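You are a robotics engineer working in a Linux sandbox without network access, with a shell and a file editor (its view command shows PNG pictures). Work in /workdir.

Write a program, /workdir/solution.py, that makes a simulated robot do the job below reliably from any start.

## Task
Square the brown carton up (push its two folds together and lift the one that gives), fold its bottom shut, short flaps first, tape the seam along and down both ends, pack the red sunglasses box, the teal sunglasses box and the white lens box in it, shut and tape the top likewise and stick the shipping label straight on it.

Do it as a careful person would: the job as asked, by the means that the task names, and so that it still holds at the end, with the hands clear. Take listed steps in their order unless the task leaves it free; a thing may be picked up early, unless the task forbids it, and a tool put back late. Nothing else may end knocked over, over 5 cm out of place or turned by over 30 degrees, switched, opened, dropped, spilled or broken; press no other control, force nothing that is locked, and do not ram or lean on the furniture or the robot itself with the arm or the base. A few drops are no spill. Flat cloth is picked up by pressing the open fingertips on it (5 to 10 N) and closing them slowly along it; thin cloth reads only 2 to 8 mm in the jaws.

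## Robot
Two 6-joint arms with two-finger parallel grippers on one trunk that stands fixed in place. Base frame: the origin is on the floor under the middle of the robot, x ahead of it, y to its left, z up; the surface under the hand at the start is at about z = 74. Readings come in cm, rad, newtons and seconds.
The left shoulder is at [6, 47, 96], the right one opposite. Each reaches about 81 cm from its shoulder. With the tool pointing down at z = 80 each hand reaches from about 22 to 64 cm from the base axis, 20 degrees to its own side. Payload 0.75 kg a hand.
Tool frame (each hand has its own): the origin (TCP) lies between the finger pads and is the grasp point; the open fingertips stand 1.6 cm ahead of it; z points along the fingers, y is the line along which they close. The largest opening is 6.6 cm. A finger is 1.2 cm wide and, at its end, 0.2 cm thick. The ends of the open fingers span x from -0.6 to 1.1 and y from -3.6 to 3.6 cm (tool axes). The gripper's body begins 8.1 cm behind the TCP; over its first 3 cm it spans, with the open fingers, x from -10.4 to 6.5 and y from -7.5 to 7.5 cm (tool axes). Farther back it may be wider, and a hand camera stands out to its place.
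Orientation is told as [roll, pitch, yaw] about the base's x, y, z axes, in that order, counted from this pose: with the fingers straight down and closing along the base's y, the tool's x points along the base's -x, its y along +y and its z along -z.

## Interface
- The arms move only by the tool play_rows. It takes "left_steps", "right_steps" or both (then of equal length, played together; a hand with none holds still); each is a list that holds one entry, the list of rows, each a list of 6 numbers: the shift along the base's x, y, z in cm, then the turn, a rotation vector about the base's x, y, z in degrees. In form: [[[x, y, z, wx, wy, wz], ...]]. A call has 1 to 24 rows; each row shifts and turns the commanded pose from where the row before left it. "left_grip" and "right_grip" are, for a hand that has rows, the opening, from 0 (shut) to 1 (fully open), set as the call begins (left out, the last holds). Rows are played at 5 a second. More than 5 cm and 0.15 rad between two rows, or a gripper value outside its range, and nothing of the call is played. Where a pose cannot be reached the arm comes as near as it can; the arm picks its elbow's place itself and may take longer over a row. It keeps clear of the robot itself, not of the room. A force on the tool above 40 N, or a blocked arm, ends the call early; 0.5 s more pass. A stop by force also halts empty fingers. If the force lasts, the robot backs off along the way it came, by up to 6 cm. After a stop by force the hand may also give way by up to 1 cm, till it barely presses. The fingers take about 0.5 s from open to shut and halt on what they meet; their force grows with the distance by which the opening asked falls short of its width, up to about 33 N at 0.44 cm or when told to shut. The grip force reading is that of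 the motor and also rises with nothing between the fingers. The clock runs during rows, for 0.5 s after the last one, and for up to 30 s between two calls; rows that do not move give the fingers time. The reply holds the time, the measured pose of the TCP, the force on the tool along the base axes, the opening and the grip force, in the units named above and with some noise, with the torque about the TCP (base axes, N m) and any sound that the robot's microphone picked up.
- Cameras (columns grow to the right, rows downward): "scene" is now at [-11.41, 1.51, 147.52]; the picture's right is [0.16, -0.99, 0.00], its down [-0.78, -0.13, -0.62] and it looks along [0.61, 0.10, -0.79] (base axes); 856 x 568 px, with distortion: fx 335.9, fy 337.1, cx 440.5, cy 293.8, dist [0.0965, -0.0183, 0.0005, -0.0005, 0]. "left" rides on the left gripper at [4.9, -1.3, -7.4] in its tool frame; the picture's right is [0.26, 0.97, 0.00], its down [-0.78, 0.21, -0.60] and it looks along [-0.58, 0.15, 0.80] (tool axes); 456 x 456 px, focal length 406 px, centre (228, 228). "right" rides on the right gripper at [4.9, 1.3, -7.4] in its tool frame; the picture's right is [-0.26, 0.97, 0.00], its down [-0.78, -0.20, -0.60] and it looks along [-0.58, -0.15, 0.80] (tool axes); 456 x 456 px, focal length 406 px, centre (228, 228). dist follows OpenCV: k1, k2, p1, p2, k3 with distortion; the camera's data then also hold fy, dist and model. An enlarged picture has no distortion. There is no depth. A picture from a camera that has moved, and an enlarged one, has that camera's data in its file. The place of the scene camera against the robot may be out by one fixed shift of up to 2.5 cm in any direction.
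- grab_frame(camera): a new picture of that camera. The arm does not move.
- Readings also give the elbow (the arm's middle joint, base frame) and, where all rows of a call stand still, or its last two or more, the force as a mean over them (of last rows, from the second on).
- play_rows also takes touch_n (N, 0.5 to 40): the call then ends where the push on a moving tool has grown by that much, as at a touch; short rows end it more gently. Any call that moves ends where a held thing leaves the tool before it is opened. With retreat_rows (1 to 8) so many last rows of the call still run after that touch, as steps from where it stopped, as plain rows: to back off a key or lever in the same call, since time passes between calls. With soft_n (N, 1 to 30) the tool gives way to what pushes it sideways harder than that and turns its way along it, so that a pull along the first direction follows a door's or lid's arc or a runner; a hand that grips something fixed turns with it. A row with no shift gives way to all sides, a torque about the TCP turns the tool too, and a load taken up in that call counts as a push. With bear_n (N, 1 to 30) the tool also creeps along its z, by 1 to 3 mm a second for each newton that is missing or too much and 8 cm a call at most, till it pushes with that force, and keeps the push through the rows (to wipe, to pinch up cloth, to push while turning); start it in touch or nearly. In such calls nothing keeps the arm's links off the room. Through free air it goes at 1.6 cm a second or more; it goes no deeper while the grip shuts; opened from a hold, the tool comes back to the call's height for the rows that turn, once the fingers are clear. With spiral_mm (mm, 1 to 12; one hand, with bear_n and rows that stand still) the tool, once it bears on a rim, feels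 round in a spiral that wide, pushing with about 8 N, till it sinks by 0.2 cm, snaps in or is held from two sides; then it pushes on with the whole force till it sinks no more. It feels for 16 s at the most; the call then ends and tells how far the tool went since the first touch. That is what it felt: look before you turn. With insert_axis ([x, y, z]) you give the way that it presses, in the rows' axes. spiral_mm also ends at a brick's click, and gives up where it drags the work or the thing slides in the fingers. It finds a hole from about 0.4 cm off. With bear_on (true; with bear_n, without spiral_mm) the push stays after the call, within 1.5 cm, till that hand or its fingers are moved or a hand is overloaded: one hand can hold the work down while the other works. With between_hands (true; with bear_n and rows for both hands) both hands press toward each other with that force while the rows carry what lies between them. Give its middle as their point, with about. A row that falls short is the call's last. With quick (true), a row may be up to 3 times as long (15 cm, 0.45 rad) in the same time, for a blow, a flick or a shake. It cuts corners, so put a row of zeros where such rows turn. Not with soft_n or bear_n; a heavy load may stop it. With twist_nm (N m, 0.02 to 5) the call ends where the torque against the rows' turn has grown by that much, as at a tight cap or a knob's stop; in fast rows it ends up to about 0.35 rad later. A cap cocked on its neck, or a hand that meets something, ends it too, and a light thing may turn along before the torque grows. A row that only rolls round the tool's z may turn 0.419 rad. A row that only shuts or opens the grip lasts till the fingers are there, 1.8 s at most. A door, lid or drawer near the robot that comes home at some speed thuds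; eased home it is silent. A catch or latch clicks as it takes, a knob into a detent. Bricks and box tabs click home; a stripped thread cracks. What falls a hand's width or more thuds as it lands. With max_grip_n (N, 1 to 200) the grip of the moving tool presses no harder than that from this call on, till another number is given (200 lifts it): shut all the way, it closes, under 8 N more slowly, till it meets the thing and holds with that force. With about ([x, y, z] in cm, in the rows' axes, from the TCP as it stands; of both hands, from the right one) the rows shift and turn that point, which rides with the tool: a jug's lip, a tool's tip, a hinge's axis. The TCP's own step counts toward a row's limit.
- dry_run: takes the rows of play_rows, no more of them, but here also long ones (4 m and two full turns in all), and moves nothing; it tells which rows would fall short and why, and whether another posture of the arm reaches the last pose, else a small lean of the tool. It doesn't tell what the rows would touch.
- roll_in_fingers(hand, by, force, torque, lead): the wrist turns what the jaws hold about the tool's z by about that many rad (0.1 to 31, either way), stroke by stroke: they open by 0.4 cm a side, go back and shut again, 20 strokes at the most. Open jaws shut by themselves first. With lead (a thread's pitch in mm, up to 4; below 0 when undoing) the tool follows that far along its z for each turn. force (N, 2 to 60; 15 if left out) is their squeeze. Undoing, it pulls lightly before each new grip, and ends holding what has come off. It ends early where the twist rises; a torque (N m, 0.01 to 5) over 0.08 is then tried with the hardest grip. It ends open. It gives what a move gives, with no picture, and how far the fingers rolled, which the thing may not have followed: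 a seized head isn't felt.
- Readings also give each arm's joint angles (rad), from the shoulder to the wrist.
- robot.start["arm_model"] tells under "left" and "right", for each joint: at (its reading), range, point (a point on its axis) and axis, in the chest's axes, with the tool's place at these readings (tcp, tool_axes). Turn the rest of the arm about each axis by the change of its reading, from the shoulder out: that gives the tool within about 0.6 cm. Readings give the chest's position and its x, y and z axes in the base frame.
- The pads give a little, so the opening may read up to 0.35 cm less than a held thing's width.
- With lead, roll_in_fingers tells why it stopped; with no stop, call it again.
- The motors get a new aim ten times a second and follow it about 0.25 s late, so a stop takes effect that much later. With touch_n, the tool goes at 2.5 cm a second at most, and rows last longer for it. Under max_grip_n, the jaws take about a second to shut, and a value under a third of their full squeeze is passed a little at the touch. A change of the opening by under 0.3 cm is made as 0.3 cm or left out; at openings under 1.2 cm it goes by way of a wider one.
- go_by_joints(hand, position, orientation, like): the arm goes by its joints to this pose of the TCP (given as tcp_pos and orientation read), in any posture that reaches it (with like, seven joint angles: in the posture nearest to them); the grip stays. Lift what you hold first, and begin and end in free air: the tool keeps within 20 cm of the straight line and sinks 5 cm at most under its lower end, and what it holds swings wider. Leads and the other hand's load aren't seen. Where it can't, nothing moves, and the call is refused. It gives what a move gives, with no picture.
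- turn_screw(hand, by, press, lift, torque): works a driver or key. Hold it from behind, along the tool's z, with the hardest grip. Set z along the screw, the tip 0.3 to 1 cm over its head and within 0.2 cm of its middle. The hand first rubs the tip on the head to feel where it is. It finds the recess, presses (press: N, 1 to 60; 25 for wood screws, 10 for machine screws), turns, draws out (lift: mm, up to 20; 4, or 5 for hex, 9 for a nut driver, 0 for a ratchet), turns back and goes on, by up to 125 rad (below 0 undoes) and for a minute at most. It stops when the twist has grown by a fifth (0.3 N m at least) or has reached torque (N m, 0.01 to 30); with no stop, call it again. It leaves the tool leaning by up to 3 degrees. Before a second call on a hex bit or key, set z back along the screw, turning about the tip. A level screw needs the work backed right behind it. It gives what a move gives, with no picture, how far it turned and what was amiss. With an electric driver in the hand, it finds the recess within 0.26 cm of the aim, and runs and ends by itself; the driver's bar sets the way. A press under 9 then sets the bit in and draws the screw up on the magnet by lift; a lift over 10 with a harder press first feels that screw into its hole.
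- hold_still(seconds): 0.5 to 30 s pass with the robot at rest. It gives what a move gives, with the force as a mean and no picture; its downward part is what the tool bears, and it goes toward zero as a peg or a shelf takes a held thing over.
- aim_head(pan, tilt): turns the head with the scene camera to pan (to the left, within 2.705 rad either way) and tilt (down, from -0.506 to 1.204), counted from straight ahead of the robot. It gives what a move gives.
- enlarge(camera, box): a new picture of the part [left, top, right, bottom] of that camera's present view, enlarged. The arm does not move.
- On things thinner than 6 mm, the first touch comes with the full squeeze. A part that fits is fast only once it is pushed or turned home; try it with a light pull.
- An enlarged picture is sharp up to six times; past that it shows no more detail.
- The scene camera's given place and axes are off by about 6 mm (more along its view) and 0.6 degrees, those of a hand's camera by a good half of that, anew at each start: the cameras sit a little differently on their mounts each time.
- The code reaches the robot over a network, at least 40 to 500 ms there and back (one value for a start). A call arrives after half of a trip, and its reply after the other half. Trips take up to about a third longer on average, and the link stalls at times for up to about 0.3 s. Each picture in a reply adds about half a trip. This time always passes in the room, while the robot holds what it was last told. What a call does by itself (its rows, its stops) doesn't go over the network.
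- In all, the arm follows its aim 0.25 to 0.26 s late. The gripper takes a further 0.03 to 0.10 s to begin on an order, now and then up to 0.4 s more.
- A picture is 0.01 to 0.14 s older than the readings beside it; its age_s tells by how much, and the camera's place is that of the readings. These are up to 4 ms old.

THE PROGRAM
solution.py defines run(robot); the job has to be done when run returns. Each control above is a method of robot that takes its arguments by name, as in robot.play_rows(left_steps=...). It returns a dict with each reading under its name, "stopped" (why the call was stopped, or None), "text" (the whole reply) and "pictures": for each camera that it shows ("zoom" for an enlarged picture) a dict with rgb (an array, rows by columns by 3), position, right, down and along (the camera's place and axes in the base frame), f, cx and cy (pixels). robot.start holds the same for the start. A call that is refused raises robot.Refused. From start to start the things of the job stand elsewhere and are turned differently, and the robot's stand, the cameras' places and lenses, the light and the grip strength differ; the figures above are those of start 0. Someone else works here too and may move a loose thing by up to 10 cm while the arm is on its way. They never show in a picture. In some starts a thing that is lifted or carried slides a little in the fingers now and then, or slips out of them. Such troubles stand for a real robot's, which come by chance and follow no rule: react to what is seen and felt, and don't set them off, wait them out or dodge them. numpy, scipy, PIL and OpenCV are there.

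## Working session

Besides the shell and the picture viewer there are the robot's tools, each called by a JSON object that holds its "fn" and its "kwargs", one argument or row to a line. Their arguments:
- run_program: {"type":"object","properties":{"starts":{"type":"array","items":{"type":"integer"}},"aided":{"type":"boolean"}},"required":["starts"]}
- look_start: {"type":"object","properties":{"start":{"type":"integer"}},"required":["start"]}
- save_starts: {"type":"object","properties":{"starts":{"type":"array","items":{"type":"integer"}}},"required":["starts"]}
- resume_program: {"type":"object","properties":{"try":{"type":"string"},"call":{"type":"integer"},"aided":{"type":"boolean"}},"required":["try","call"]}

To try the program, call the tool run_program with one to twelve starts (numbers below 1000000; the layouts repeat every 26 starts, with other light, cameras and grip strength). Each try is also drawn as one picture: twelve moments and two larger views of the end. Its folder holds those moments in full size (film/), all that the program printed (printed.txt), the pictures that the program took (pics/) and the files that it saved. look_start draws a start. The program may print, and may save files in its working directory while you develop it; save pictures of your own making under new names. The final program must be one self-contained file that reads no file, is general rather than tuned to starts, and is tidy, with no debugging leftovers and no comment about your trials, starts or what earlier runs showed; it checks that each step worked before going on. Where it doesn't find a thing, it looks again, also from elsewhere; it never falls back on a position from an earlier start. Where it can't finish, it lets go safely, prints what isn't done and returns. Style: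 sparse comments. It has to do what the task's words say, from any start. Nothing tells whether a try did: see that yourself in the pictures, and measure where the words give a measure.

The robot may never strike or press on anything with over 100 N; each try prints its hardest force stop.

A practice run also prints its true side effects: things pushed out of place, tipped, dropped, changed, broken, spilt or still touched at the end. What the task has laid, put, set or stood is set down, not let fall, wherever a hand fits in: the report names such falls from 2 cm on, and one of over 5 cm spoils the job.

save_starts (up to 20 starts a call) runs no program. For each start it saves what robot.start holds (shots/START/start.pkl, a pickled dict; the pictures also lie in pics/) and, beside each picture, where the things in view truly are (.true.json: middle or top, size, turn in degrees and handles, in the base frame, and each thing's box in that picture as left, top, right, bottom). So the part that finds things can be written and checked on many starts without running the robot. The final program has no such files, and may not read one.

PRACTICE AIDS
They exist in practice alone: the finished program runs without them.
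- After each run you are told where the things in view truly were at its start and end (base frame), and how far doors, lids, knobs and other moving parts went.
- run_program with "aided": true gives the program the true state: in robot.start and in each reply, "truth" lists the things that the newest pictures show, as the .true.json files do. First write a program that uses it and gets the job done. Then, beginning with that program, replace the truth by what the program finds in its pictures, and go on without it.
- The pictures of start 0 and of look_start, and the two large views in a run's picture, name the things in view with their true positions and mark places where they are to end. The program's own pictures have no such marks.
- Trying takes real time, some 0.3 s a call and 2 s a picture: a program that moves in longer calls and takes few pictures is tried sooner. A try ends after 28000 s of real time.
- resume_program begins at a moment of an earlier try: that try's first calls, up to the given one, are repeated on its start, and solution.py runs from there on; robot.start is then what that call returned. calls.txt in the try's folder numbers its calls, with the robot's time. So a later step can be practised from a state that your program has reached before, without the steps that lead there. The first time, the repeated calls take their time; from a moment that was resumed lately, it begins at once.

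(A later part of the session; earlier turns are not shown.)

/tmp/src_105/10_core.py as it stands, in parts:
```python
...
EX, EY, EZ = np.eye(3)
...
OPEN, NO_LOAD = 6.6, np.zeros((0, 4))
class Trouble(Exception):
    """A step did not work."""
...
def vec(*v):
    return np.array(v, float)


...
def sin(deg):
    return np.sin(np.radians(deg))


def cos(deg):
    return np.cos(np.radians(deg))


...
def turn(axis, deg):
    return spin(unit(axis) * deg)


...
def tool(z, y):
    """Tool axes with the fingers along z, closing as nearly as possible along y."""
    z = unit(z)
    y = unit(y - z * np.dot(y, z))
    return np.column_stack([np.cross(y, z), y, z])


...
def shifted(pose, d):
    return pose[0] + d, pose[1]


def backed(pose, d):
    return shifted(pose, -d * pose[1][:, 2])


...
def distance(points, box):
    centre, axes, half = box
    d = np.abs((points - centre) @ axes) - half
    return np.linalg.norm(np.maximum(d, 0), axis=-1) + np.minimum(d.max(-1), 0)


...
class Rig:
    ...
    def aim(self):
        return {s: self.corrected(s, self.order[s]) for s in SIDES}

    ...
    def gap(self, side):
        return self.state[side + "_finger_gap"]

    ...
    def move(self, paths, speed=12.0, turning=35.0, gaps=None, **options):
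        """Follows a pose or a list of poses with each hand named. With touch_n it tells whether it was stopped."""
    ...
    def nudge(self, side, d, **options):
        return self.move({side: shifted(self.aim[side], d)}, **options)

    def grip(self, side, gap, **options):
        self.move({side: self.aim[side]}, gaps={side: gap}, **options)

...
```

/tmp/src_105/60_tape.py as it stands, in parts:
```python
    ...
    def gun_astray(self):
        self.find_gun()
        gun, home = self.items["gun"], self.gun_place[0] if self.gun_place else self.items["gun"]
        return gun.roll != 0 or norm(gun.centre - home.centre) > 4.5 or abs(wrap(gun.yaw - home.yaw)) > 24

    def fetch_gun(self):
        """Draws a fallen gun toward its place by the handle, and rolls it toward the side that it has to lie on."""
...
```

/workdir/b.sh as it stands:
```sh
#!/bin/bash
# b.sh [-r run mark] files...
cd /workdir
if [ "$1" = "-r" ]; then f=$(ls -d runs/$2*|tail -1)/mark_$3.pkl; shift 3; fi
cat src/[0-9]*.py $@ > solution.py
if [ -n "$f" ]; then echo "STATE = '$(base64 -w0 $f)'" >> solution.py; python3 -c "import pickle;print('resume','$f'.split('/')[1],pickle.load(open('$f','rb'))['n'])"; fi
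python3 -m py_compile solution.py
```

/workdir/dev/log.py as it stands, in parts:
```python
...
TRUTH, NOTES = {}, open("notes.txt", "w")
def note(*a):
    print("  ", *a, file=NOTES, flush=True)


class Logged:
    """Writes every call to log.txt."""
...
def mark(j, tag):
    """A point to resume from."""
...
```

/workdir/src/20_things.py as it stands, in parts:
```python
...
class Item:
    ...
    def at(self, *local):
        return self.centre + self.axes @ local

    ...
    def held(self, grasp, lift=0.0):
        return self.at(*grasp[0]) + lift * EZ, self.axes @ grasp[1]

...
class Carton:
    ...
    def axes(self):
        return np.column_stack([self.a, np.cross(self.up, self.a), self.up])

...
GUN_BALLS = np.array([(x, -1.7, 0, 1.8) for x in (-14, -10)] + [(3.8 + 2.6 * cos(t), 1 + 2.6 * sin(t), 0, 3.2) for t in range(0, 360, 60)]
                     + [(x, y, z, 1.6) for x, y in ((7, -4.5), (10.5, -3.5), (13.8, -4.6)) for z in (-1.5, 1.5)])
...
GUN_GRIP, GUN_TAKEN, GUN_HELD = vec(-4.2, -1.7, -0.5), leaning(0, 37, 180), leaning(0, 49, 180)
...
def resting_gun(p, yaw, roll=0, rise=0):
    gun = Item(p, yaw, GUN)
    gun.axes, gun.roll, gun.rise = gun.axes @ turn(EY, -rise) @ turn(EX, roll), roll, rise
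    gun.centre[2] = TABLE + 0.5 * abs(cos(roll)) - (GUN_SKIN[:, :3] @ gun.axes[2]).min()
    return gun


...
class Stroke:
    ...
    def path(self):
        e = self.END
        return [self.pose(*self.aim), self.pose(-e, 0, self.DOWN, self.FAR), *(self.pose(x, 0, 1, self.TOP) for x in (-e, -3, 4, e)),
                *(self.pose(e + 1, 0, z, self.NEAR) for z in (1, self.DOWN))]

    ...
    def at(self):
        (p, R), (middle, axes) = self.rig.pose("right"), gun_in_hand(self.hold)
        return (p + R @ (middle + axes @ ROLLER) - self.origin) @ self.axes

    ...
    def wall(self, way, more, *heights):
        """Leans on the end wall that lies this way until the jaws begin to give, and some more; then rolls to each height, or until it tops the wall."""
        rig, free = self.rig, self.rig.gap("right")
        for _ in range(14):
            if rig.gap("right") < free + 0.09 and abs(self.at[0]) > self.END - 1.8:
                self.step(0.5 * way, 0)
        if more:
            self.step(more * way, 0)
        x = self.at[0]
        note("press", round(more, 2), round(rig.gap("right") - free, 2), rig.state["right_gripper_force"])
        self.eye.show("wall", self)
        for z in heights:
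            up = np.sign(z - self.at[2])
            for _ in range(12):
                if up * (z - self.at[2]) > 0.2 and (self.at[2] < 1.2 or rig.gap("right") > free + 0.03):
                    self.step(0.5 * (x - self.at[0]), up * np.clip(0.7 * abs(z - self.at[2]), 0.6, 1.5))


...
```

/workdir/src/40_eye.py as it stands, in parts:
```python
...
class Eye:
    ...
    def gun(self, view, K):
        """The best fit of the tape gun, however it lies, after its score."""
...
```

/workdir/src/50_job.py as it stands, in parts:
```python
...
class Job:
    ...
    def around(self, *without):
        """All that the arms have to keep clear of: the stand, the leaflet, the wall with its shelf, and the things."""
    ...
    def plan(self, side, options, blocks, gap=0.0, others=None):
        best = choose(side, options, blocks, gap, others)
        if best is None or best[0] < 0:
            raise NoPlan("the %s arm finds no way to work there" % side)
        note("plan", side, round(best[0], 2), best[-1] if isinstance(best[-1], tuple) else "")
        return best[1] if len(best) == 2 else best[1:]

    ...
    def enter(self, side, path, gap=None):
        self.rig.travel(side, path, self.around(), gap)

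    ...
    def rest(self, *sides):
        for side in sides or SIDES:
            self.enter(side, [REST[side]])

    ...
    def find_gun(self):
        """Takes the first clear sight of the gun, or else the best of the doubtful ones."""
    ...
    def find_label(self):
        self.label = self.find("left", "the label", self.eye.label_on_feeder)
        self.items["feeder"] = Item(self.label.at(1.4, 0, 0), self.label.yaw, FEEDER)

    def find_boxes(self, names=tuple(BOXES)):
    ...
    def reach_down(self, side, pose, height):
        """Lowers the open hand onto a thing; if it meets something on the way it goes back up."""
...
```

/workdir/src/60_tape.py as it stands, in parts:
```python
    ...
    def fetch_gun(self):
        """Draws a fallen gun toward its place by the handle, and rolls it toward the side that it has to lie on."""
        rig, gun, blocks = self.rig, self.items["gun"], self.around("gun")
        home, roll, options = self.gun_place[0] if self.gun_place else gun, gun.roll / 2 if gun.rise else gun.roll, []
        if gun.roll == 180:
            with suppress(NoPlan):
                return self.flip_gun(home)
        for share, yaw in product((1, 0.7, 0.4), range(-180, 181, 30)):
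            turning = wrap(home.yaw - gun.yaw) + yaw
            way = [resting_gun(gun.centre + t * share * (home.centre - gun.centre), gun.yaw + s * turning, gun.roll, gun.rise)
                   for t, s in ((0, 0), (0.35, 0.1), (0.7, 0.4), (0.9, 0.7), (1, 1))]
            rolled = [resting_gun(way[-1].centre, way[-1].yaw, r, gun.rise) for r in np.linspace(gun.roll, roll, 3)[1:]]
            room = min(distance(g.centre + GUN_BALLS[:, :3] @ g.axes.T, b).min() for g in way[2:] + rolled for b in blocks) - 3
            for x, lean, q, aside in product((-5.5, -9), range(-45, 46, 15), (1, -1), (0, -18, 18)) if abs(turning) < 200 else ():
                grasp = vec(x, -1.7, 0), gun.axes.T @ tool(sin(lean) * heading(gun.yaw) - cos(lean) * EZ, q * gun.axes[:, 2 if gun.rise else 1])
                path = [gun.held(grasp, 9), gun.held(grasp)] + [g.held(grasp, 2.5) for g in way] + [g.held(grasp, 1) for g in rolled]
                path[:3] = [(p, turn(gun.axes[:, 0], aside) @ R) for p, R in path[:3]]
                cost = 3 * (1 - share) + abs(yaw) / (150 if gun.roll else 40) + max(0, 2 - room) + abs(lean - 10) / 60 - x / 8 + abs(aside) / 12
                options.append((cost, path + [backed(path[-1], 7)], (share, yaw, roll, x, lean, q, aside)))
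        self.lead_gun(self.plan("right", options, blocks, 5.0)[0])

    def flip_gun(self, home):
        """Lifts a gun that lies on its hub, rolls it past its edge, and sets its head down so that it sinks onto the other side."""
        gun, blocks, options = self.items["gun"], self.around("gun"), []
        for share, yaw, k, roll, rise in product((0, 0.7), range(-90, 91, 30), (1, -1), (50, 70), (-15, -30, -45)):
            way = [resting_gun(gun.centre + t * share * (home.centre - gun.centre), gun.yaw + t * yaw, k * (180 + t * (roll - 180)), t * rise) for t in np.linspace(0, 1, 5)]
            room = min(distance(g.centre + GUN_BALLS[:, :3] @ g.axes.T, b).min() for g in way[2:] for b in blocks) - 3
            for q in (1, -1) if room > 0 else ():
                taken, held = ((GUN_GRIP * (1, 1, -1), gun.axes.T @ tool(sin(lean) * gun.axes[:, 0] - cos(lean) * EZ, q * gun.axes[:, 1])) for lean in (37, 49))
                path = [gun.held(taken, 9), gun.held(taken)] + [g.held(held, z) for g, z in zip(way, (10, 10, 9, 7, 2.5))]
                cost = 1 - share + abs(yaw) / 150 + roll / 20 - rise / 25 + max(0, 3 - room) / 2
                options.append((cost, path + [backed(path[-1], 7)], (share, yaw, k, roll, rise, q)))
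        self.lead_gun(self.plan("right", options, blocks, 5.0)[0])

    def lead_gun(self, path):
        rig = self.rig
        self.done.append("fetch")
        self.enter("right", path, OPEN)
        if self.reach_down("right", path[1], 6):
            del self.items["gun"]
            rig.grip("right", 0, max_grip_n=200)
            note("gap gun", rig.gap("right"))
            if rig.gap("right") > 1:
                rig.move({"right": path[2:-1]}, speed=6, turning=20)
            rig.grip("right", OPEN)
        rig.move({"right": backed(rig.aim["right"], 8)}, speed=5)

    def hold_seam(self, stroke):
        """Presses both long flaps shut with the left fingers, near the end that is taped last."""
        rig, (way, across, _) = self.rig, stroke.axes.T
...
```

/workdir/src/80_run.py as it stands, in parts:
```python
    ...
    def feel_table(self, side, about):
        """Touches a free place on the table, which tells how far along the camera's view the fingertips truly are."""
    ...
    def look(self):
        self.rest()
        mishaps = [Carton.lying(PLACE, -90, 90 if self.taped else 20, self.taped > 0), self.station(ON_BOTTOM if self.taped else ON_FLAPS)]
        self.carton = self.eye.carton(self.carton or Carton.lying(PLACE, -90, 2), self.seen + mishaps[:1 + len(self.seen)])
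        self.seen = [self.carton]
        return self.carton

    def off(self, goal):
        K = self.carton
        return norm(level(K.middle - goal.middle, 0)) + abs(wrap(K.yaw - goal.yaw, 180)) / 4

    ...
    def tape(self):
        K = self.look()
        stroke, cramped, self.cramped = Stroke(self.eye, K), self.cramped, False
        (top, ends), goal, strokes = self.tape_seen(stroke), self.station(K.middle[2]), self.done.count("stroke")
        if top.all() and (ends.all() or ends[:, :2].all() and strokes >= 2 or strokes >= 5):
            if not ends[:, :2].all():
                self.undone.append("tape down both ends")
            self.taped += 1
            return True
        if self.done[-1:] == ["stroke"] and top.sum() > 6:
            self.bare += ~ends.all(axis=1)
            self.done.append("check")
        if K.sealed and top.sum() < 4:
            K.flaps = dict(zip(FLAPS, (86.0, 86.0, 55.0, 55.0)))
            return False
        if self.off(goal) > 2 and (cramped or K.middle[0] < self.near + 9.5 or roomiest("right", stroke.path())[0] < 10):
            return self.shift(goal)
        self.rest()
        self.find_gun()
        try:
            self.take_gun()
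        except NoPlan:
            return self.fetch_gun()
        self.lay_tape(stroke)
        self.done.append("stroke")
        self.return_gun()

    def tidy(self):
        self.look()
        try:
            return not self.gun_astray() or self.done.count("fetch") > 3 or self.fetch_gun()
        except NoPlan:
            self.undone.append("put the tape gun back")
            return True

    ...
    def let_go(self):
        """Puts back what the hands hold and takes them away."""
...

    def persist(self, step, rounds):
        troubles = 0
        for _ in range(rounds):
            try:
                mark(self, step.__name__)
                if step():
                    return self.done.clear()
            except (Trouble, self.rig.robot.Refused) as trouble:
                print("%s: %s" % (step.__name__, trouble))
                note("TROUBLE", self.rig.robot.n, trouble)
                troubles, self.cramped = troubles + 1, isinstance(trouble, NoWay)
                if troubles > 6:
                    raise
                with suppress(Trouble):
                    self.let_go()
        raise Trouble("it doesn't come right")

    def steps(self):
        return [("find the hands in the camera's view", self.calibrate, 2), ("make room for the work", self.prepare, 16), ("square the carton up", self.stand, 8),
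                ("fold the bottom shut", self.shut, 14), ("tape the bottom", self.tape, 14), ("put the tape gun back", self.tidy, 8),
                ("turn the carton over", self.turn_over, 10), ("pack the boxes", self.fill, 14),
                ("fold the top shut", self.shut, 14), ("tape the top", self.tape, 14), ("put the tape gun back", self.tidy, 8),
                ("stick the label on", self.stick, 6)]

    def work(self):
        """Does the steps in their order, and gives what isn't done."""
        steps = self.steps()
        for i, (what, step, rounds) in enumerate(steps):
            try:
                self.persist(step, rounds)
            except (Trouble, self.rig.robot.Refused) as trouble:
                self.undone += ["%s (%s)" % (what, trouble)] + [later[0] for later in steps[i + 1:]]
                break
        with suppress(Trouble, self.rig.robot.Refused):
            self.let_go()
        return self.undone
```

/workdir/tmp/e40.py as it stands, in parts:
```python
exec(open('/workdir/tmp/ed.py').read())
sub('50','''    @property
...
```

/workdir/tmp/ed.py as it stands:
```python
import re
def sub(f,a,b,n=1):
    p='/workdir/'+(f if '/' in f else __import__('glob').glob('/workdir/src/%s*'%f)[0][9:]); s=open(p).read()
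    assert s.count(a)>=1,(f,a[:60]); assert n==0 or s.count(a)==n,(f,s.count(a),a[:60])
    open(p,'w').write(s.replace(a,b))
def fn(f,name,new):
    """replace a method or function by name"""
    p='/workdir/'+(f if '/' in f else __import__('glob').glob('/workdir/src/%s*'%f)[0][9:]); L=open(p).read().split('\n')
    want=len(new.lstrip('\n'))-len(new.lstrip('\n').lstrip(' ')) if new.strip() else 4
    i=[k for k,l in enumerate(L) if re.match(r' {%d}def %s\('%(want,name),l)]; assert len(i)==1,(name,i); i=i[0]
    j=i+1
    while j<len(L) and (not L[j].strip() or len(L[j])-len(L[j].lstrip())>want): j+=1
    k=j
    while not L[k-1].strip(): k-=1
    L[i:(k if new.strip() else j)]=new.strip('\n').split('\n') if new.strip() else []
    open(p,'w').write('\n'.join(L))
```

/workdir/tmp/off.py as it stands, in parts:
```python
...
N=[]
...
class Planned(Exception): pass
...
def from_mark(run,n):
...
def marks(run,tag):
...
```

```bash
cd /workdir && for d in runs/105_start*; do echo "== $d"; grep -E "^ *(WALL|press|tape )" $d/notes.txt | awk '/press/{p=$2" "$3" "$4; next} /WALL/{n++; w[n]=p" |"$0; next} /tape/{ if(n>=3){ gsub(/ +/," ",w[n-1]); gsub(/ +/," ",w[n]); print "   ", w[n-1]; print "   ", w[n]; print "      ->", $(NF-5),$(NF-4),$(NF-3),$(NF-2),$(NF-1),$NF}; n=0}' | sed 's/WALL //; s/\[ /[/g; s/ \]/]/g; s/free \[[^]]*\]//' | cut -c1-150; done
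```

```text
== runs/105_start25
    0.24 0.13 23.0 | 612 aim [11.01 -0.37 -0.41 30.]  true [13.08 0.16 -4.36] rise 35 axis [0.04 1. -0.01]
    0.4 0.0 22.8 | 622 aim [11.36 -0.18 -2.95 30.]  true [13.88 0.6 -6.1] rise 39 axis [0.09 0.99 -0.05]
      -> [1 1 1] [0 0 1]
    0.84 0.17 23.2 | 755 aim [10.1 -0.24 -0.23 30.]  true [11.4 -0.03 -3.42] rise 30 axis [-0.01 1. 0.01]
    0.4 0.0 23.3 | 765 aim [10.27 -0.07 -2.66 30.]  true [11.17 -0.05 -4.54] rise 31 axis [0. 1. -0.01]
      -> [1 1 1] [1 1 1]
    0.84 0.11 23.1 | 1379 aim [10.46 -0.97 -0.19 30.]  true [12.48 0.15 -3.19] rise 32 axis [0.02 1. 0.01]
    0.4 0.0 22.9 | 1389 aim [10.38 -0.63 -2.83 30.]  true [11.09 -0.02 -4.56] rise 32 axis [0.01 1. 0.]
      -> [1 1 1] [1 1 1]
== runs/105_start26
    0.0 0.11 33.0 | 491 aim [9.56 -0.35 1.45 30.]  true [12.85 0.37 -2.12] rise 33 axis [0.02 1. 0.]
    0.4 0.0 33.5 | 501 aim [10.06 -0.42 -2.58 30.]  true [12.64 0.03 -5.32] rise 35 axis [0.04 1. -0.02]
      -> [1 1 1] [1 1 1]
    0.02 0.14 33.3 | 941 aim [9.57 -1.03 0.09 30.]  true [12.58 0.18 -3.09] rise 33 axis [0.02 1. 0.01]
    0.4 0.0 32.7 | 951 aim [9.53 -0.56 -2.63 30.]  true [12.45 -0.14 -4.8] rise 35 axis [0.01 1. -0.02]
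      -> [1 1 1] [1 1 1]
== runs/105_start27
    0.01 0.04 33.4 | 530 aim [10.08 -0.52 0.58 30.]  true [12.54 0.27 -2.32] rise 32 axis [-0. 1. 0.]
    0.4 0.0 33.4 | 540 aim [11.21 -0.63 -3.14 30.]  true [12.23 -0.01 -5.28] rise 33 axis [0.04 1. -0.01]
      -> [1 1 1] [1 1 0]
    0.6 0.11 32.8 | 672 aim [9.42 -0.63 -0.04 30.]  true [12.31 0.11 -2.52] rise 33 axis [-0.01 1. -0.01]
    0.4 0.0 32.9 | 684 aim [9.5 -0.56 -3.35 30.]  true [10.99 -0.02 -4.93] rise 32 axis [-0.01 1. 0.]
      -> [1 1 1] [1 1 1]
    0.6 0.14 32.7 | 1145 aim [9.49 -0.89 0.02 30.]  true [11.24 -0.13 -2.71] rise 32 axis [0. 1. 0.01]
    0.4 0.0 33.1 | 1156 aim [9.78 -0.46 -2.75 30.]  true [11.04 0.01 -4.42] rise 32 axis [0.01 1. -0.01]
      -> [1 1 1] [1 1 1]
== runs/105_start29
    0.0 0.09 33.0 | 532 aim [9.67 -0.58 -0.78 30.]  true [12.61 -0.09 -4.23] rise 34 axis [0.02 1. -0.01]
    0.4 0.0 33.1 | 542 aim [9.79 -0.52 -2.65 30.]  true [11.61 -0.02 -4.31] rise 32 axis [-0.01 1. -0.]
      -> [1 1 1] [1 1 1]
    0.02 0.09 32.8 | 979 aim [10.32 -1.32 0.25 30.]  true [12.59 0.17 -2.91] rise 32 axis [0.02 1. 0.02]
    0.4 -0.03 32.6 | 989 aim [10.57 -0.97 -2.66 30.]  true [12.56 0.17 -4.9] rise 33 axis [0.04 1. 0.]
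      -> [1 1 1] [1 1 1]
== runs/105_start34
    0.0 0.06 32.8 | 610 aim [9.83 -0.57 -0.69 30.]  true [12.91 0.53 -3.59] rise 33 axis [0.01 1. 0.01]
    0.4 0.0 32.8 | 620 aim [10.99 -0.55 -3.06 30.]  true [11.27 0.04 -4.59] rise 30 axis [0. 1. 0.02]
      -> [1 1 1] [1 1 0]
    0.62 0.03 33.0 | 752 aim [9.24 -0.39 -0.21 30.]  true [11.46 0.25 -3.07] rise 31 axis [-0.01 1. 0.02]
    0.4 0.0 33.4 | 762 aim [9.87 -0.4 -2.93 30.]  true [11.56 0.25 -4.65] rise 32 axis [0.01 1. 0.01]
      -> [0 1 1] [1 1 0]
    1.2 0.12 32.7 | 906 aim [8.25 -0.07 -0.7 30.]  true [10.26 -0.02 -3.42] rise 31 axis [-0.02 1. 0.01]
    0.4 0.04 33.3 | 916 aim [8.13 0.02 -2.92 30.]  true [10.11 0.02 -4.55] rise 32 axis [-0.02 1. -0.]
      -> [1 1 1] [1 1 1]
    1.2 0.12 32.2 | 1369 aim [8.93 -0.94 -0.46 30.]  true [12.03 0.05 -3.89] rise 35 axis [0.02 1. -0.01]
    0.4 0.0 32.8 | 1379 aim [9.76 -0.64 -3.02 30.]  true [12.44 0.49 -6.28] rise 39 axis [0.08 1. -0.03]
      -> [1 1 1] [1 1 1]
== runs/105_start36
    0.0 0.09 33.1 | 540 aim [9.68 -0.38 0.24 30.]  true [12.56 0.12 -3.8] rise 34 axis [0.01 1. -0.]
    0.4 0.0 33.2 | 550 aim [10.95 -0.37 -2.67 30.]  true [12.76 0.3 -4.78] rise 33 axis [0.02 1. -0.01]
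      -> [1 1 1] [1 1 1]
    0.0 0.05 32.8 | 1033 aim [10.03 -0.5 -0.1 30.]  true [12.42 0.35 -3.13] rise 32 axis [0.01 1. 0.]
    0.4 0.0 33.2 | 1044 aim [11.87 -0.4 -2.85 30.]  true [12.41 0.1 -4.77] rise 32 axis [0.03 1. -0.01]
      -> [1 1 1] [1 1 1]
== runs/105_start41
    0.01 0.07 32.9 | 527 aim [9.45 -0.61 -0.65 30.]  true [12.62 0.19 -3.39] rise 32 axis [-0.01 1. 0.]
    0.4 0.0 32.9 | 537 aim [10.67 -0.5 -3.14 30.]  true [12.44 0.1 -4.84] rise 33 axis [0.02 1. -0.01]
      -> [1 1 1] [1 1 0]
    0.6 0.03 33.0 | 671 aim [9.25 -0.87 -0.17 30.]  true [11.32 0.04 -3.13] rise 31 axis [-0.01 1. 0.02]
    0.4 0.0 32.7 | 681 aim [10.33 -0.74 -3.01 30.]  true [11.06 -0. -4.5] rise 31 axis [-0. 1. 0.01]
      -> [1 1 1] [1 1 0]
    0.6 0.14 32.7 | 1145 aim [9.52 -1.04 -0.19 30.]  true [11.13 -0.01 -3.16] rise 31 axis [0.02 1. 0.03]
    0.4 0.0 33.4 | 1155 aim [9.75 -0.56 -2.91 30.]  true [10.88 -0.02 -4.69] rise 32 axis [0.02 1. 0.]
      -> [1 1 1] [1 1 1]
== runs/105_start42
    0.24 0.16 23.0 | 579 aim [10.4 -0.31 0.71 30.]  true [12.86 0.47 -3.23] rise 34 axis [0.05 1. -0.01]
    0.4 0.0 23.2 | 589 aim [10.15 -0.33 -2.5 30.]  true [12.72 0.46 -5.74] rise 35 axis [0.04 1. -0.02]
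      -> [1 1 1] [1 1 1]
== runs/105_start45
    0.02 0.12 33.1 | 481 aim [9.38 -0.7 0.01 30.]  true [12.5 0.05 -3.58] rise 34 axis [0.02 1. 0.]
    0.4 0.0 32.7 | 492 aim [9.47 -0.58 -2.25 30.]  true [12.56 0.05 -5.5] rise 36 axis [0.04 1. -0.02]
      -> [1 1 1] [1 1 1]
== runs/105_start47
    0.24 0.15 25.7 | 545 aim [9.68 -0.34 -0.29 30.]  true [12.82 0.5 -4.35] rise 35 axis [0.05 1. 0.]
    0.4 0.0 26.3 | 556 aim [9.6 -0.28 -2.74 30.]  true [12.62 0.31 -5.65] rise 36 axis [0.04 1. -0.03]
      -> [1 1 1] [1 1 1]
    0.24 0.08 26.1 | 1143 aim [10.02 -0.95 0.04 30.]  true [12.58 0.01 -2.3] rise 31 axis [-0.02 1. 0.01]
    0.4 0.0 25.7 | 1153 aim [10.62 -0.69 -2.98 30.]  true [11.35 -0.02 -4.63] rise 31 axis [0.01 1. 0.01]
      -> [1 1 1] [1 1 1]
== runs/105_start49
    0.0 0.09 33.6 | 614 aim [10.53 -0.55 0.02 30.]  true [13.03 0.11 -3.07] rise 33 axis [0.01 1. 0.01]
    0.4 0.0 32.8 | 624 aim [11.39 -0.73 -2.97 30.]  true [12.95 0.12 -4.86] rise 33 axis [0.04 1. 0.01]
      -> [1 1 1] [1 1 0]
    0.6 0.12 33.0 | 756 aim [9.56 -0.86 -0.96 30.]  true [12.53 0.21 -3.78] rise 33 axis [0.02 1. 0.]
    0.4 0.0 33.0 | 767 aim [9.53 -0.84 -3.21 30.]  true [10.96 -0.02 -4.82] rise 32 axis [-0.01 1. 0.01]
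      -> [1 1 1] [1 1 1]
    0.6 0.12 32.9 | 1200 aim [9.86 -1.34 -0.7 30.]  true [12.61 -0.02 -3.15] rise 32 axis [-0.01 1. 0.01]
    0.4 0.0 32.9 | 1211 aim [9.92 -0.86 -2.68 30.]  true [11.21 -0.05 -4.43] rise 32 axis [0.01 1. 0.]
      -> [1 1 1] [1 1 1]
== runs/105_start54
    0.24 0.1 26.7 | 501 aim [10.76 -0.79 -0.69 30.]  true [13.06 0.05 -4.22] rise 33 axis [0.02 1. -0.]
    0.4 0.0 27.2 | 514 aim [10.17 -0.59 -3.05 30.]  true [12.55 0.22 -6.52] rise 34 axis [0.02 1. -0.]
      -> [1 1 1] [1 1 1]
    0.24 0.13 27.4 | 979 aim [9.78 -0.94 0.13 30.]  true [12.42 0.21 -3.04] rise 33 axis [0.01 1. 0.01]
    0.4 0.0 26.6 | 989 aim [10.83 -0.76 -3.05 30.]  true [13.14 0.48 -6.49] rise 39 axis [0.11 0.99 -0.04]
      -> [1 1 1] [1 1 1]
```

```bash
cd /workdir && cat > tmp/e107.py <<'EOF'
exec(open('/workdir/tmp/ed.py').read())
sub('20', '''                    self.step(0.5 * (x - self.at[0]), up * np.clip(0.7 * abs(z - self.at[2]), 0.6, 1.5))''',
'''                    inward = max(0.5 * way * (x - self.at[0]), 0 if up < 0 else -2)
                    self.step(way * inward, up * np.clip(0.7 * abs(z - self.at[2]), 0.6, 1.5))''')
sub('80', 'ends[:, :2].all() and strokes >= 2', 'ends[:, :2].all() and strokes >= 3')
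fn('80', 'tidy', '''
    def tidy(self):
        self.look()
        return not self.gun_astray() or self.fetch_gun()
''')
fn('80', 'work', '''
    def work(self):
        """Does the steps in their order, and gives what isn't done. Only the gun's return can be left for later."""
        steps, failed = self.steps(), {}
        for i, (what, step, rounds) in enumerate(steps):
            try:
                self.persist(step, rounds)
                failed.pop(what, None)
            except (Trouble, self.rig.robot.Refused) as trouble:
                failed[what] = "%s (%s)" % (what, trouble)
                if step != self.tidy:
                    failed.update({later: later for later, _, _ in steps[i + 1:]})
                    break
        with suppress(Trouble, self.rig.robot.Refused):
            self.let_go()
        return self.undone + list(failed.values())
''')
fn('80', 'persist', '''
    def persist(self, step, rounds):
        troubles, self.done = 0, []
        for _ in range(rounds):
            try:
                mark(self, step.__name__)
                if step():
                    return
            except (Trouble, self.rig.robot.Refused) as trouble:
                print("%s: %s" % (step.__name__, trouble))
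                note("TROUBLE", self.rig.robot.n, trouble)
                troubles, self.cramped = troubles + 1, isinstance(trouble, NoWay)
                with suppress(Trouble):
                    self.let_go()
                if troubles > 6:
                    raise
        raise Trouble("it doesn't come right")
''')
sub('60', '''        self.lead_gun(self.plan("right", options, blocks, 5.0)[0])

    def flip_gun''', '''        self.lead_gun(self.plan("right", options, blocks, 5.0)[0])

    def flip_gun''')
sub('60', '''                path = [gun.held(taken, 9), gun.held(taken)] + [g.held(held, z) for g, z in zip(way, (10, 10, 9, 7, 2.5))]''',
'''                path = [shifted(gun.held(taken, z), -3.2 * gun.axes[:, 0]) for z in (9, 0)] + [gun.held(taken)]
                path += [g.held(held, z) for g, z in zip(way, (10, 10, 9, 7, 2.5))]''')
sub('60', '''                path = [gun.held(grasp, 9), gun.held(grasp)] + [g.held(grasp, 2.5) for g in way] + [g.held(grasp, 1) for g in rolled]
                path[:3] = [(p, turn(gun.axes[:, 0], aside) @ R) for p, R in path[:3]]''',
'''                path = [gun.held(grasp, z) for z in (9, 0, 0)] + [g.held(grasp, 2.5) for g in way] + [g.held(grasp, 1) for g in rolled]
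                path[:4] = [(p, turn(gun.axes[:, 0], aside) @ R) for p, R in path[:4]]''')
fn('60', 'lead_gun', '''
    def lead_gun(self, path):
        """Comes down beside the handle, goes on along it to the third pose, grips there and leads the gun through the rest."""
        rig = self.rig
        self.enter("right", path, OPEN)
        if self.reach_down("right", path[1], 6):
            del self.items["gun"]
            rig.nudge("right", path[2][0] - path[1][0], speed=3)
            rig.grip("right", 0, max_grip_n=200)
            note("gap gun", rig.gap("right"))
            if rig.gap("right") > 1:
                rig.move({"right": path[3:-1]}, speed=6, turning=20)
            rig.grip("right", OPEN)
        rig.move({"right": backed(rig.aim["right"], 8)}, speed=5)
''')
EOF
python3 tmp/e107.py; grep -n '"fetch"' src/*.py; sed -n '/^class Rig/,$p' src/10_core.py
```

```text
class Rig:
    """Moves the arms. Readings and orders are in the motors' terms; all else is corrected for the joints' offsets."""

    def __init__(self, robot):
        self.robot, self.state = robot, robot.start
        self.order, self.lost = {s: self.reading(s) for s in SIDES}, set()
        self.offsets = dict.fromkeys(SIDES, np.zeros(6))
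        self.load = dict.fromkeys(SIDES, NO_LOAD)

    def reading(self, side):
        R = Rotation.from_euler("xyz", self.state[side + "_orientation"]).as_matrix() @ DOWN
        return vec(*self.state[side + "_tcp_pos"]), R

    def angles(self, side, pose):
        return postures(side, *pose)[0][int(self.joints(side)[4] < 0)]

    def corrected(self, side, pose, way=1):
        return reached(side, self.angles(side, pose) + way * self.offsets[side])

    def pose(self, side):
        return self.corrected(side, self.reading(side))

    @property
    def aim(self):
        return {s: self.corrected(s, self.order[s]) for s in SIDES}

    def tip(self, side):
        p, R = self.pose(side)
        return p + 1.6 * R[:, 2]

    def force(self, side):
        return vec(*self.state[side + "_wrist_force"])

    def gap(self, side):
        return self.state[side + "_finger_gap"]

    def joints(self, side):
        q = np.degrees(np.delete(self.state[side + "_joint angles"], 2))
        return q * SENSE[side] + self.offsets[side]

    def balls(self, side, pose=None, gap=None, tips=False):
        """An arm and what it holds, as it stands or at a pose."""
        p, R = pose or self.pose(side)
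        load = np.c_[p + self.load[side][:, :3] @ R.T, self.load[side][:, 3]]
        return np.vstack([arm_balls(side, p, R, self.gap(side) if gap is None else gap, tips), load])

    def move(self, paths, speed=12.0, turning=35.0, gaps=None, **options):
        """Follows a pose or a list of poses with each hand named. With touch_n it tells whether it was stopped."""
        paths = {s: p if isinstance(p, list) else [p] for s, p in paths.items()}
        rows, at = {s: [] for s in paths}, dict(self.order)
        for k in range(max(map(len, paths.values()))):
            legs = {}
            for s, path in paths.items():
                p, R = self.corrected(s, within(s, *path[min(k, len(path) - 1)]), -1)
                legs[s], at[s] = np.r_[p - at[s][0], rotvec(R @ at[s][1].T)], (p, R)
            seconds = max(max(norm(d[:3]) / speed, norm(d[3:]) / turning) for d in legs.values())
            n = max(1, int(np.ceil(5 * seconds - 1e-6)))
            for s, d in legs.items():
                rows[s] += [(d / n).tolist()] * n
        for i in range(0, max(map(len, rows.values())), 24):
            call = {s + "_steps": [r[i:i + 24]] for s, r in rows.items()}
            call.update({s + "_grip": float(np.clip(g / OPEN, 0, 1)) for s, g in (gaps or {}).items()})
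            self.state = self.robot.play_rows(**call, **options)
            stop, short = self.state["stopped"] or "", "out of reach" in self.state["text"]
            if "as much as was asked" in stop and not short:
                for s in paths:
                    (p, R), (q, S) = self.order[s], at[s]
                    t = (self.reading(s)[0] - p) @ (q - p) / (norm(q - p) ** 2 + 1e-9)
                    self.order[s] = p + t * (q - p), spin(t * rotvec(S @ R.T)) @ R
                self.lost.update(paths)
                return True
            if stop:
                raise self.mishap(stop)
            if short:
                self.lose_track(paths)
                if any(norm(self.order[s][0] - at[s][0]) > 1.5 or norm(rotvec(self.order[s][1] @ at[s][1].T)) > 9 for s in paths):
                    raise Short("a pose is out of reach")
                return False
        self.order = at
        return False

    def lose_track(self, sides):
        self.order.update({s: self.reading(s) for s in sides})
        self.lost.update(sides)

    def mishap(self, why):
        """A stop resets the orders of both hands."""
        self.lose_track(SIDES)
        for side in SIDES:
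            if "left the tool" in why and side + " hand" in why:
                self.load[side] = NO_LOAD
        return (Slipped if "left the tool" in why else Trouble if "force" in why else NoWay)(why)

    def nudge(self, side, d, **options):
        return self.move({side: shifted(self.aim[side], d)}, **options)

    def grip(self, side, gap, **options):
        self.move({side: self.aim[side]}, gaps={side: gap}, **options)

    def wait(self, seconds):
        self.state = self.robot.hold_still(seconds=seconds)

    def settle(self, side, p):
        """Takes up the lag that the joints' friction leaves."""
        lag = p - self.pose(side)[0]
        if norm(lag) > 0.15:
            with suppress(Short):
                self.nudge(side, lag * min(1.0, 1.5 / norm(lag)), speed=4)

    def touch(self, side, d, newtons=7):
        """Feels along d. Friction can pass for a touch, so a firmer push has to stop at the same place. Gives the fingertips' place."""
        end, way, last = self.tip(side) + d, unit(d), None
        for _ in range(12):
            left = (end - self.tip(side)) @ way
            if left < 0.1:
                return None
            try:
                stopped = self.nudge(side, (left + 0.6 + (last is not None)) * way, speed=2, touch_n=newtons + 5 * (last is not None))
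            except Short:
                return None
            if last is not None and (self.tip(side) - last) @ way < 0.25:
                if not stopped:
                    self.nudge(side, -way * max(0, (self.aim[side][0] - self.pose(side)[0]) @ way - 0.5), speed=4)
                break
            if stopped or last is not None:
                last = self.tip(side)
        return self.tip(side)

    def hop(self, side, q, halvings=3):
        p, R = reached(side, q - self.offsets[side])
        like = np.radians(np.insert((q - self.offsets[side]) * SENSE[side], 2, 0))
        try:
            self.state = self.robot.go_by_joints(hand=side, position=p.tolist(), like=like.tolist(),
                                                 orientation=Rotation.from_matrix(R @ DOWN).as_euler("xyz").tolist())
        except self.robot.Refused as refusal:
            if not halvings:
                raise Trouble(str(refusal))
            self.hop(side, (self.joints(side) + q) / 2, halvings - 1)
            return self.hop(side, q, halvings - 1)
        if self.state["stopped"]:
            raise self.mishap(self.state["stopped"])
        self.order[side] = p, R
        self.lost.discard(side)

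    def travel(self, side, path, blocks, gap=None):
        """Goes through free air to the first pose of a path, in a posture that can follow the whole of it."""
        for _ in range(2):
            try:
                return self.route(side, path, blocks, gap)
            except NoWay:
                q = self.joints(side)
                q[1:3] += max(0, 40 - q[2]) * vec(-0.6, 1)
                self.hop(side, np.clip(q, LIMITS[:, 0] + 8, LIMITS[:, 1] - 8))
        self.route(side, path, blocks, gap)

    def route(self, side, path, blocks, gap):
        other = self.balls(SIDES[side == "left"])

        def free(q):
            return clearance(self.balls(side, reached(side, q), gap, True), blocks, other)

        for _ in range(3):
            pose = self.pose(side)
            ways = [2.5 * way for way in (0 * EZ, EZ, -pose[1][:, 2])]
            rooms = [clearance(self.balls(side, shifted(pose, 2 * way), None, True), blocks, other) for way in ways]
            if rooms[0] > 1.2 or max(rooms) < rooms[0] + 0.5:
                break
            self.nudge(side, ways[int(np.argmax(rooms))], speed=8)
        now = self.joints(side)
        room, goal = roomiest(side, path)
        for q in postures(side, *path[0])[0]:
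            if q[4] * now[4] > 0 and margin(side, path, q)[0] >= min(room, 20):
                goal = q
        gap = self.gap(side) if gap is None else gap
        if gap < self.gap(side) - 0.3 or gap > self.gap(side) + 0.3 and free(now) > 1:
            self.grip(side, gap)

        def length(a, b):
            return np.abs((b - a) * [1.6, 1.6, 1.4, 1, 1, 0.8]).max() + 1e-6

        def rooms_along(route):
            for a, b in zip([now] + route, route):
                t = 0.0
                while t < 1:
                    room = free(a + t * (b - a))
                    yield room
                    t += np.clip(1.5 * room, 2, 7) / length(a, b)

        def raised(q, yaw, reach):
            return np.r_[yaw, postures(side, SHOULDER[side] + vec(reach, 0, 12), DOWN)[0][0][1:3], q[3:]]

        def lifted(q, height):
            p, R = reached(side, q)
            both, spare = postures(side, p + height * EZ, R)
            return min((q + wrap(c - q) for c in both), key=lambda c: np.abs(c - q).sum())

        routes = [[goal]] if goal[4] * now[4] > 0 else []
        for height in (4, 8) if routes else ():
            route = [lifted(now, height), lifted(goal, height), goal]
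            routes += [route] * all((LIMITS[:, 0] + 3 < q).all() and (q < LIMITS[:, 1] - 3).all() for q in route)
        for reach in (42, 34, 26):
            up, down = raised(now, now[0], reach), raised(goal, goal[0], reach)
            if goal[4] * now[4] > 0:
                routes += [[down, goal], [up, goal], [up, down, goal]]
            routes += [[up, raised(now, now[0] / 3, reach), raised(goal, now[0] / 3, reach), down, goal]]
        needed = min(3.0, free(now) - 0.3, free(goal) - 0.3)
        dice, fixed, score, best = np.random.default_rng(0), len(routes), min(needed, 0), None
        for i in range(fixed + 200):
            if i >= fixed:
                via = np.linspace(now, goal, 5)[1:4:2] + dice.normal(size=(2, 6)) * (14, 12, 12, 25, 12, 25)
                routes.append([*np.clip(via, LIMITS[:, 0] + 8, LIMITS[:, 1] - 8), goal])
            least = needed
            for room in rooms_along(routes[i]):
                least = min(least, room)
                if least < score:
                    break
            else:
                score, best = least, routes[i]
            if best and (score >= needed or i >= fixed - 1 and score > 1):
                break
        if not best:
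            raise NoWay("no free way for the %s arm" % side)
        route, poses = best, []
        pace = dict(speed=10, turning=20) if len(self.load[side]) else dict(speed=24, turning=42)
        for a, b in zip([now] + route, route):
            if a[4] * b[4] > 0 and min(abs(a[4]), abs(b[4])) > 12:
                poses += [reached(side, q) for q in np.linspace(a, b, int(length(a, b) / 7) + 2)[1:]]
                continue
            if poses:
                self.move({side: poses}, **pace)
            poses = []
            self.hop(side, b)
        self.move({side: poses + [path[0]]}, **pace)
        if gap > self.gap(side) + 0.3:
            self.grip(side, gap)
        astray = not len(self.load[side]) and norm(self.reading(side)[0] - self.order[side][0]) > 2
        if (side in self.lost or astray) and free(goal) > 1.5:
            self.hop(side, goal)
```

```bash
cd /workdir && python3 - <<'EOF'
exec(open('/workdir/tmp/ed.py').read())
sub('80', '''                with suppress(Trouble):
                    self.let_go()
                if troubles > 6:''', '''                with suppress(Trouble, self.rig.robot.Refused):
                    self.let_go()
                if troubles > 6:''')
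sub('80', 'self.tidy, 8)', 'self.tidy, 7)', 2)
EOF
cat > dev/lab.py <<'EOF'


def make_hub_down(self, turn_by, shift):
    gun, blocks, options = self.items["gun"], self.around("gun"), []
    for yaw, k, roll, rise in product(range(-90, 91, 30), (1, -1), (110, 130), (-15, -30, -45)):
        way = [resting_gun(gun.centre + t * shift, gun.yaw + t * yaw, k * t * roll, t * rise) for t in np.linspace(0, 1, 5)]
        room = min(distance(g.centre + GUN_BALLS[:, :3] @ g.axes.T, b).min() for g in way[2:] for b in blocks) - 3
        for q in (1, -1) if room > 0 else ():
            taken, held = ((GUN_GRIP, gun.axes.T @ tool(sin(lean) * gun.axes[:, 0] - cos(lean) * EZ, q * gun.axes[:, 1])) for lean in (37, 49))
            path = [gun.held(taken, z) for z in (9, 0, 0)] + [g.held(held, z) for g, z in zip(way, (10, 10, 9, 7, 2.5))]
            cost = abs(yaw - turn_by) / 50 + (180 - roll) / 20 - rise / 25 + max(0, 3 - room) / 2
            options.append((cost, path + [backed(path[-1], 7)], (yaw, k, roll, rise, q)))
    self.lead_gun(self.plan("right", options, blocks, 5.0)[0])


def run(robot):
    j = Job(Logged(robot)); rig = j.rig
    j.persist(j.calibrate, 2); j.look(); j.find_gun(); j.find_label(); j.find_boxes()
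    j.feel_table("right", j.items["gun"].at(-10, 6, 0))

    def truth(tag):
        t = TRUTH.get("red tape gun", {}); g = j.items.get("gun")
        note(tag, rig.robot.n, g and (g.centre.round(1), round(g.yaw), g.roll, g.rise), "| truth", t.get("centre"), t.get("yaw"), t.get("tilt"))

    j.find_gun(); home = j.items["gun"]; j.gun_place = home, None
    for trial in range(2):
        try:
            j.rest(); j.find_gun(); mark(j, "make")
            make_hub_down(j, 60 * trial, vec(3 + 4 * trial, 0, 0))
        except (Trouble, robot.Refused) as e:
            note("TROUBLE make", e); j.let_go()
        for _ in range(5):
            try:
                j.rest(); astray = j.gun_astray(); truth("SEEN"); mark(j, "fetch")
                if not astray: break
                j.fetch_gun()
            except (Trouble, robot.Refused) as e:
                note("TROUBLE", rig.robot.n, e); j.let_go()
                if isinstance(e, NoWay) or "seen" in str(e): return
        else:
            return
EOF
./b.sh dev/log.py dev/lab.py; cat tmp/g7.py
```

```text
exec(open('/workdir/tmp/off.py').read())
def stop(*a,**k): raise Planned()
j=job(22,40); j.carton=j.station(ON_BOTTOM); j.carton.flaps=dict.fromkeys(FLAPS,90.); j.lead_gun=stop
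home=resting_gun(vec(47,-55,0),5)
for p in ((45,-55),(56,-48),(55,-62)):
    out=[]
    for yaw in range(-150,181,30):
        j.items={'gun':resting_gun(vec(*p,0),yaw,180)}; N.clear(); t=time.time()
        try: j.flip_gun(home)
        except Planned: out.append('%d:%s'%(yaw,N[-1][2:]))
        except NoWay: out.append('%d:-'%yaw)
    print(p,round(time.time()-t,1),' '.join(out))
```

```bash
cd /workdir && python3 tmp/g7.py 2>&1 | cut -c1-700; cat > tmp/g11.py <<'EOF'
exec(open('/workdir/tmp/off.py').read())
exec(open('/workdir/dev/lab.py').read().split('def run')[0])
def stop(*a,**k): raise Planned()
for s in (25,26,27,29,34,36,41,42):
    run='105_start%d'%s; j=from_mark(run,marks(run,'prepare')[1]); j.lead_gun=stop; g=j.items['gun']; N.clear()
    try: make_hub_down(j,0,vec(3,0,0))
    except Planned: print(s,g.centre,round(g.yaw),N[-1][2:])
    except NoWay: print(s,g.centre,round(g.yaw),'-')
EOF
python3 tmp/g11.py
```

```text
(45, -55) 1.7 -150:(0.78, (0.7, 60, -1, 50, -15, 1)) -120:(1.96, (0.7, 90, 1, 50, -15, 1)) -90:(2.0, (0.7, 60, 1, 50, -15, 1)) -60:(2.0, (0.7, 30, 1, 50, -15, 1)) -30:(2.0, (0.7, 0, 1, 50, -15, 1)) 0:(1.08, (0.7, 30, -1, 50, -15, 1)) 30:(2.0, (0.7, 0, -1, 50, -30, -1)) 60:(2.0, (0.7, 0, 1, 50, -30, 1)) 90:(2.0, (0.7, 0, 1, 50, -30, 1)) 120:(1.06, (0.7, -30, 1, 50, -15, 1)) 150:(0.08, (0.7, -60, 1, 50, -15, 1)) 180:-
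(56, -48) 1.8 -150:- -120:- -90:(1.21, (0.7, 30, -1, 50, -15, 1)) -60:(1.57, (0.7, 0, -1, 50, -30, -1)) -30:(0.83, (0.7, -30, -1, 50, -15, 1)) 0:(0.18, (0.7, -90, -1, 50, -30, -1)) 30:(1.98, (0.7, 30, 1, 50, -15, 1)) 60:(1.98, (0.7, 0, 1, 50, -15, 1)) 90:(1.69, (0.7, -30, 1, 50, -15, 1)) 120:- 150:- 180:-
(55, -62) 2.2 -150:- -120:- -90:(1.95, (0.7, 60, 1, 50, -15, 1)) -60:(2.0, (0.7, 30, 1, 50, -15, 1)) -30:(1.35, (0.7, 0, 1, 50, -15, 1)) 0:(1.42, (0, 0, -1, 50, -15, 1)) 30:(1.88, (0.7, 30, 1, 50, -15, 1)) 60:(1.88, (0.7, 0, 1, 50, -15, 1)) 90:(0.23, (0.7, 0, 1, 50, -15, 1)) 120:- 150:- 180:-
25 [ 46.8 -47.9  76.9] 9 (1.25, (0, 1, 130, -15, -1))
26 [ 45.6 -36.6  76.9] 0 (1.19, (0, -1, 130, -30, 1))
27 [ 45.2 -54.1  76.9] 6 (1.81, (0, 1, 130, -30, -1))
29 [ 47.  -55.7  76.9] -11 (0.17, (0, 1, 130, -30, 1))
34 [ 45.9 -63.   76.9] 18 (2.0, (0, 1, 130, -30, 1))
36 [ 50.  -54.5  76.9] 16 (1.74, (0, 1, 130, -15, -1))
41 [ 41.3 -41.9  76.9] 9 (0.49, (0, 1, 130, -30, 1))
42 [ 42.7 -66.9  76.9] 10 (2.0, (0, 1, 130, -30, 1))
```

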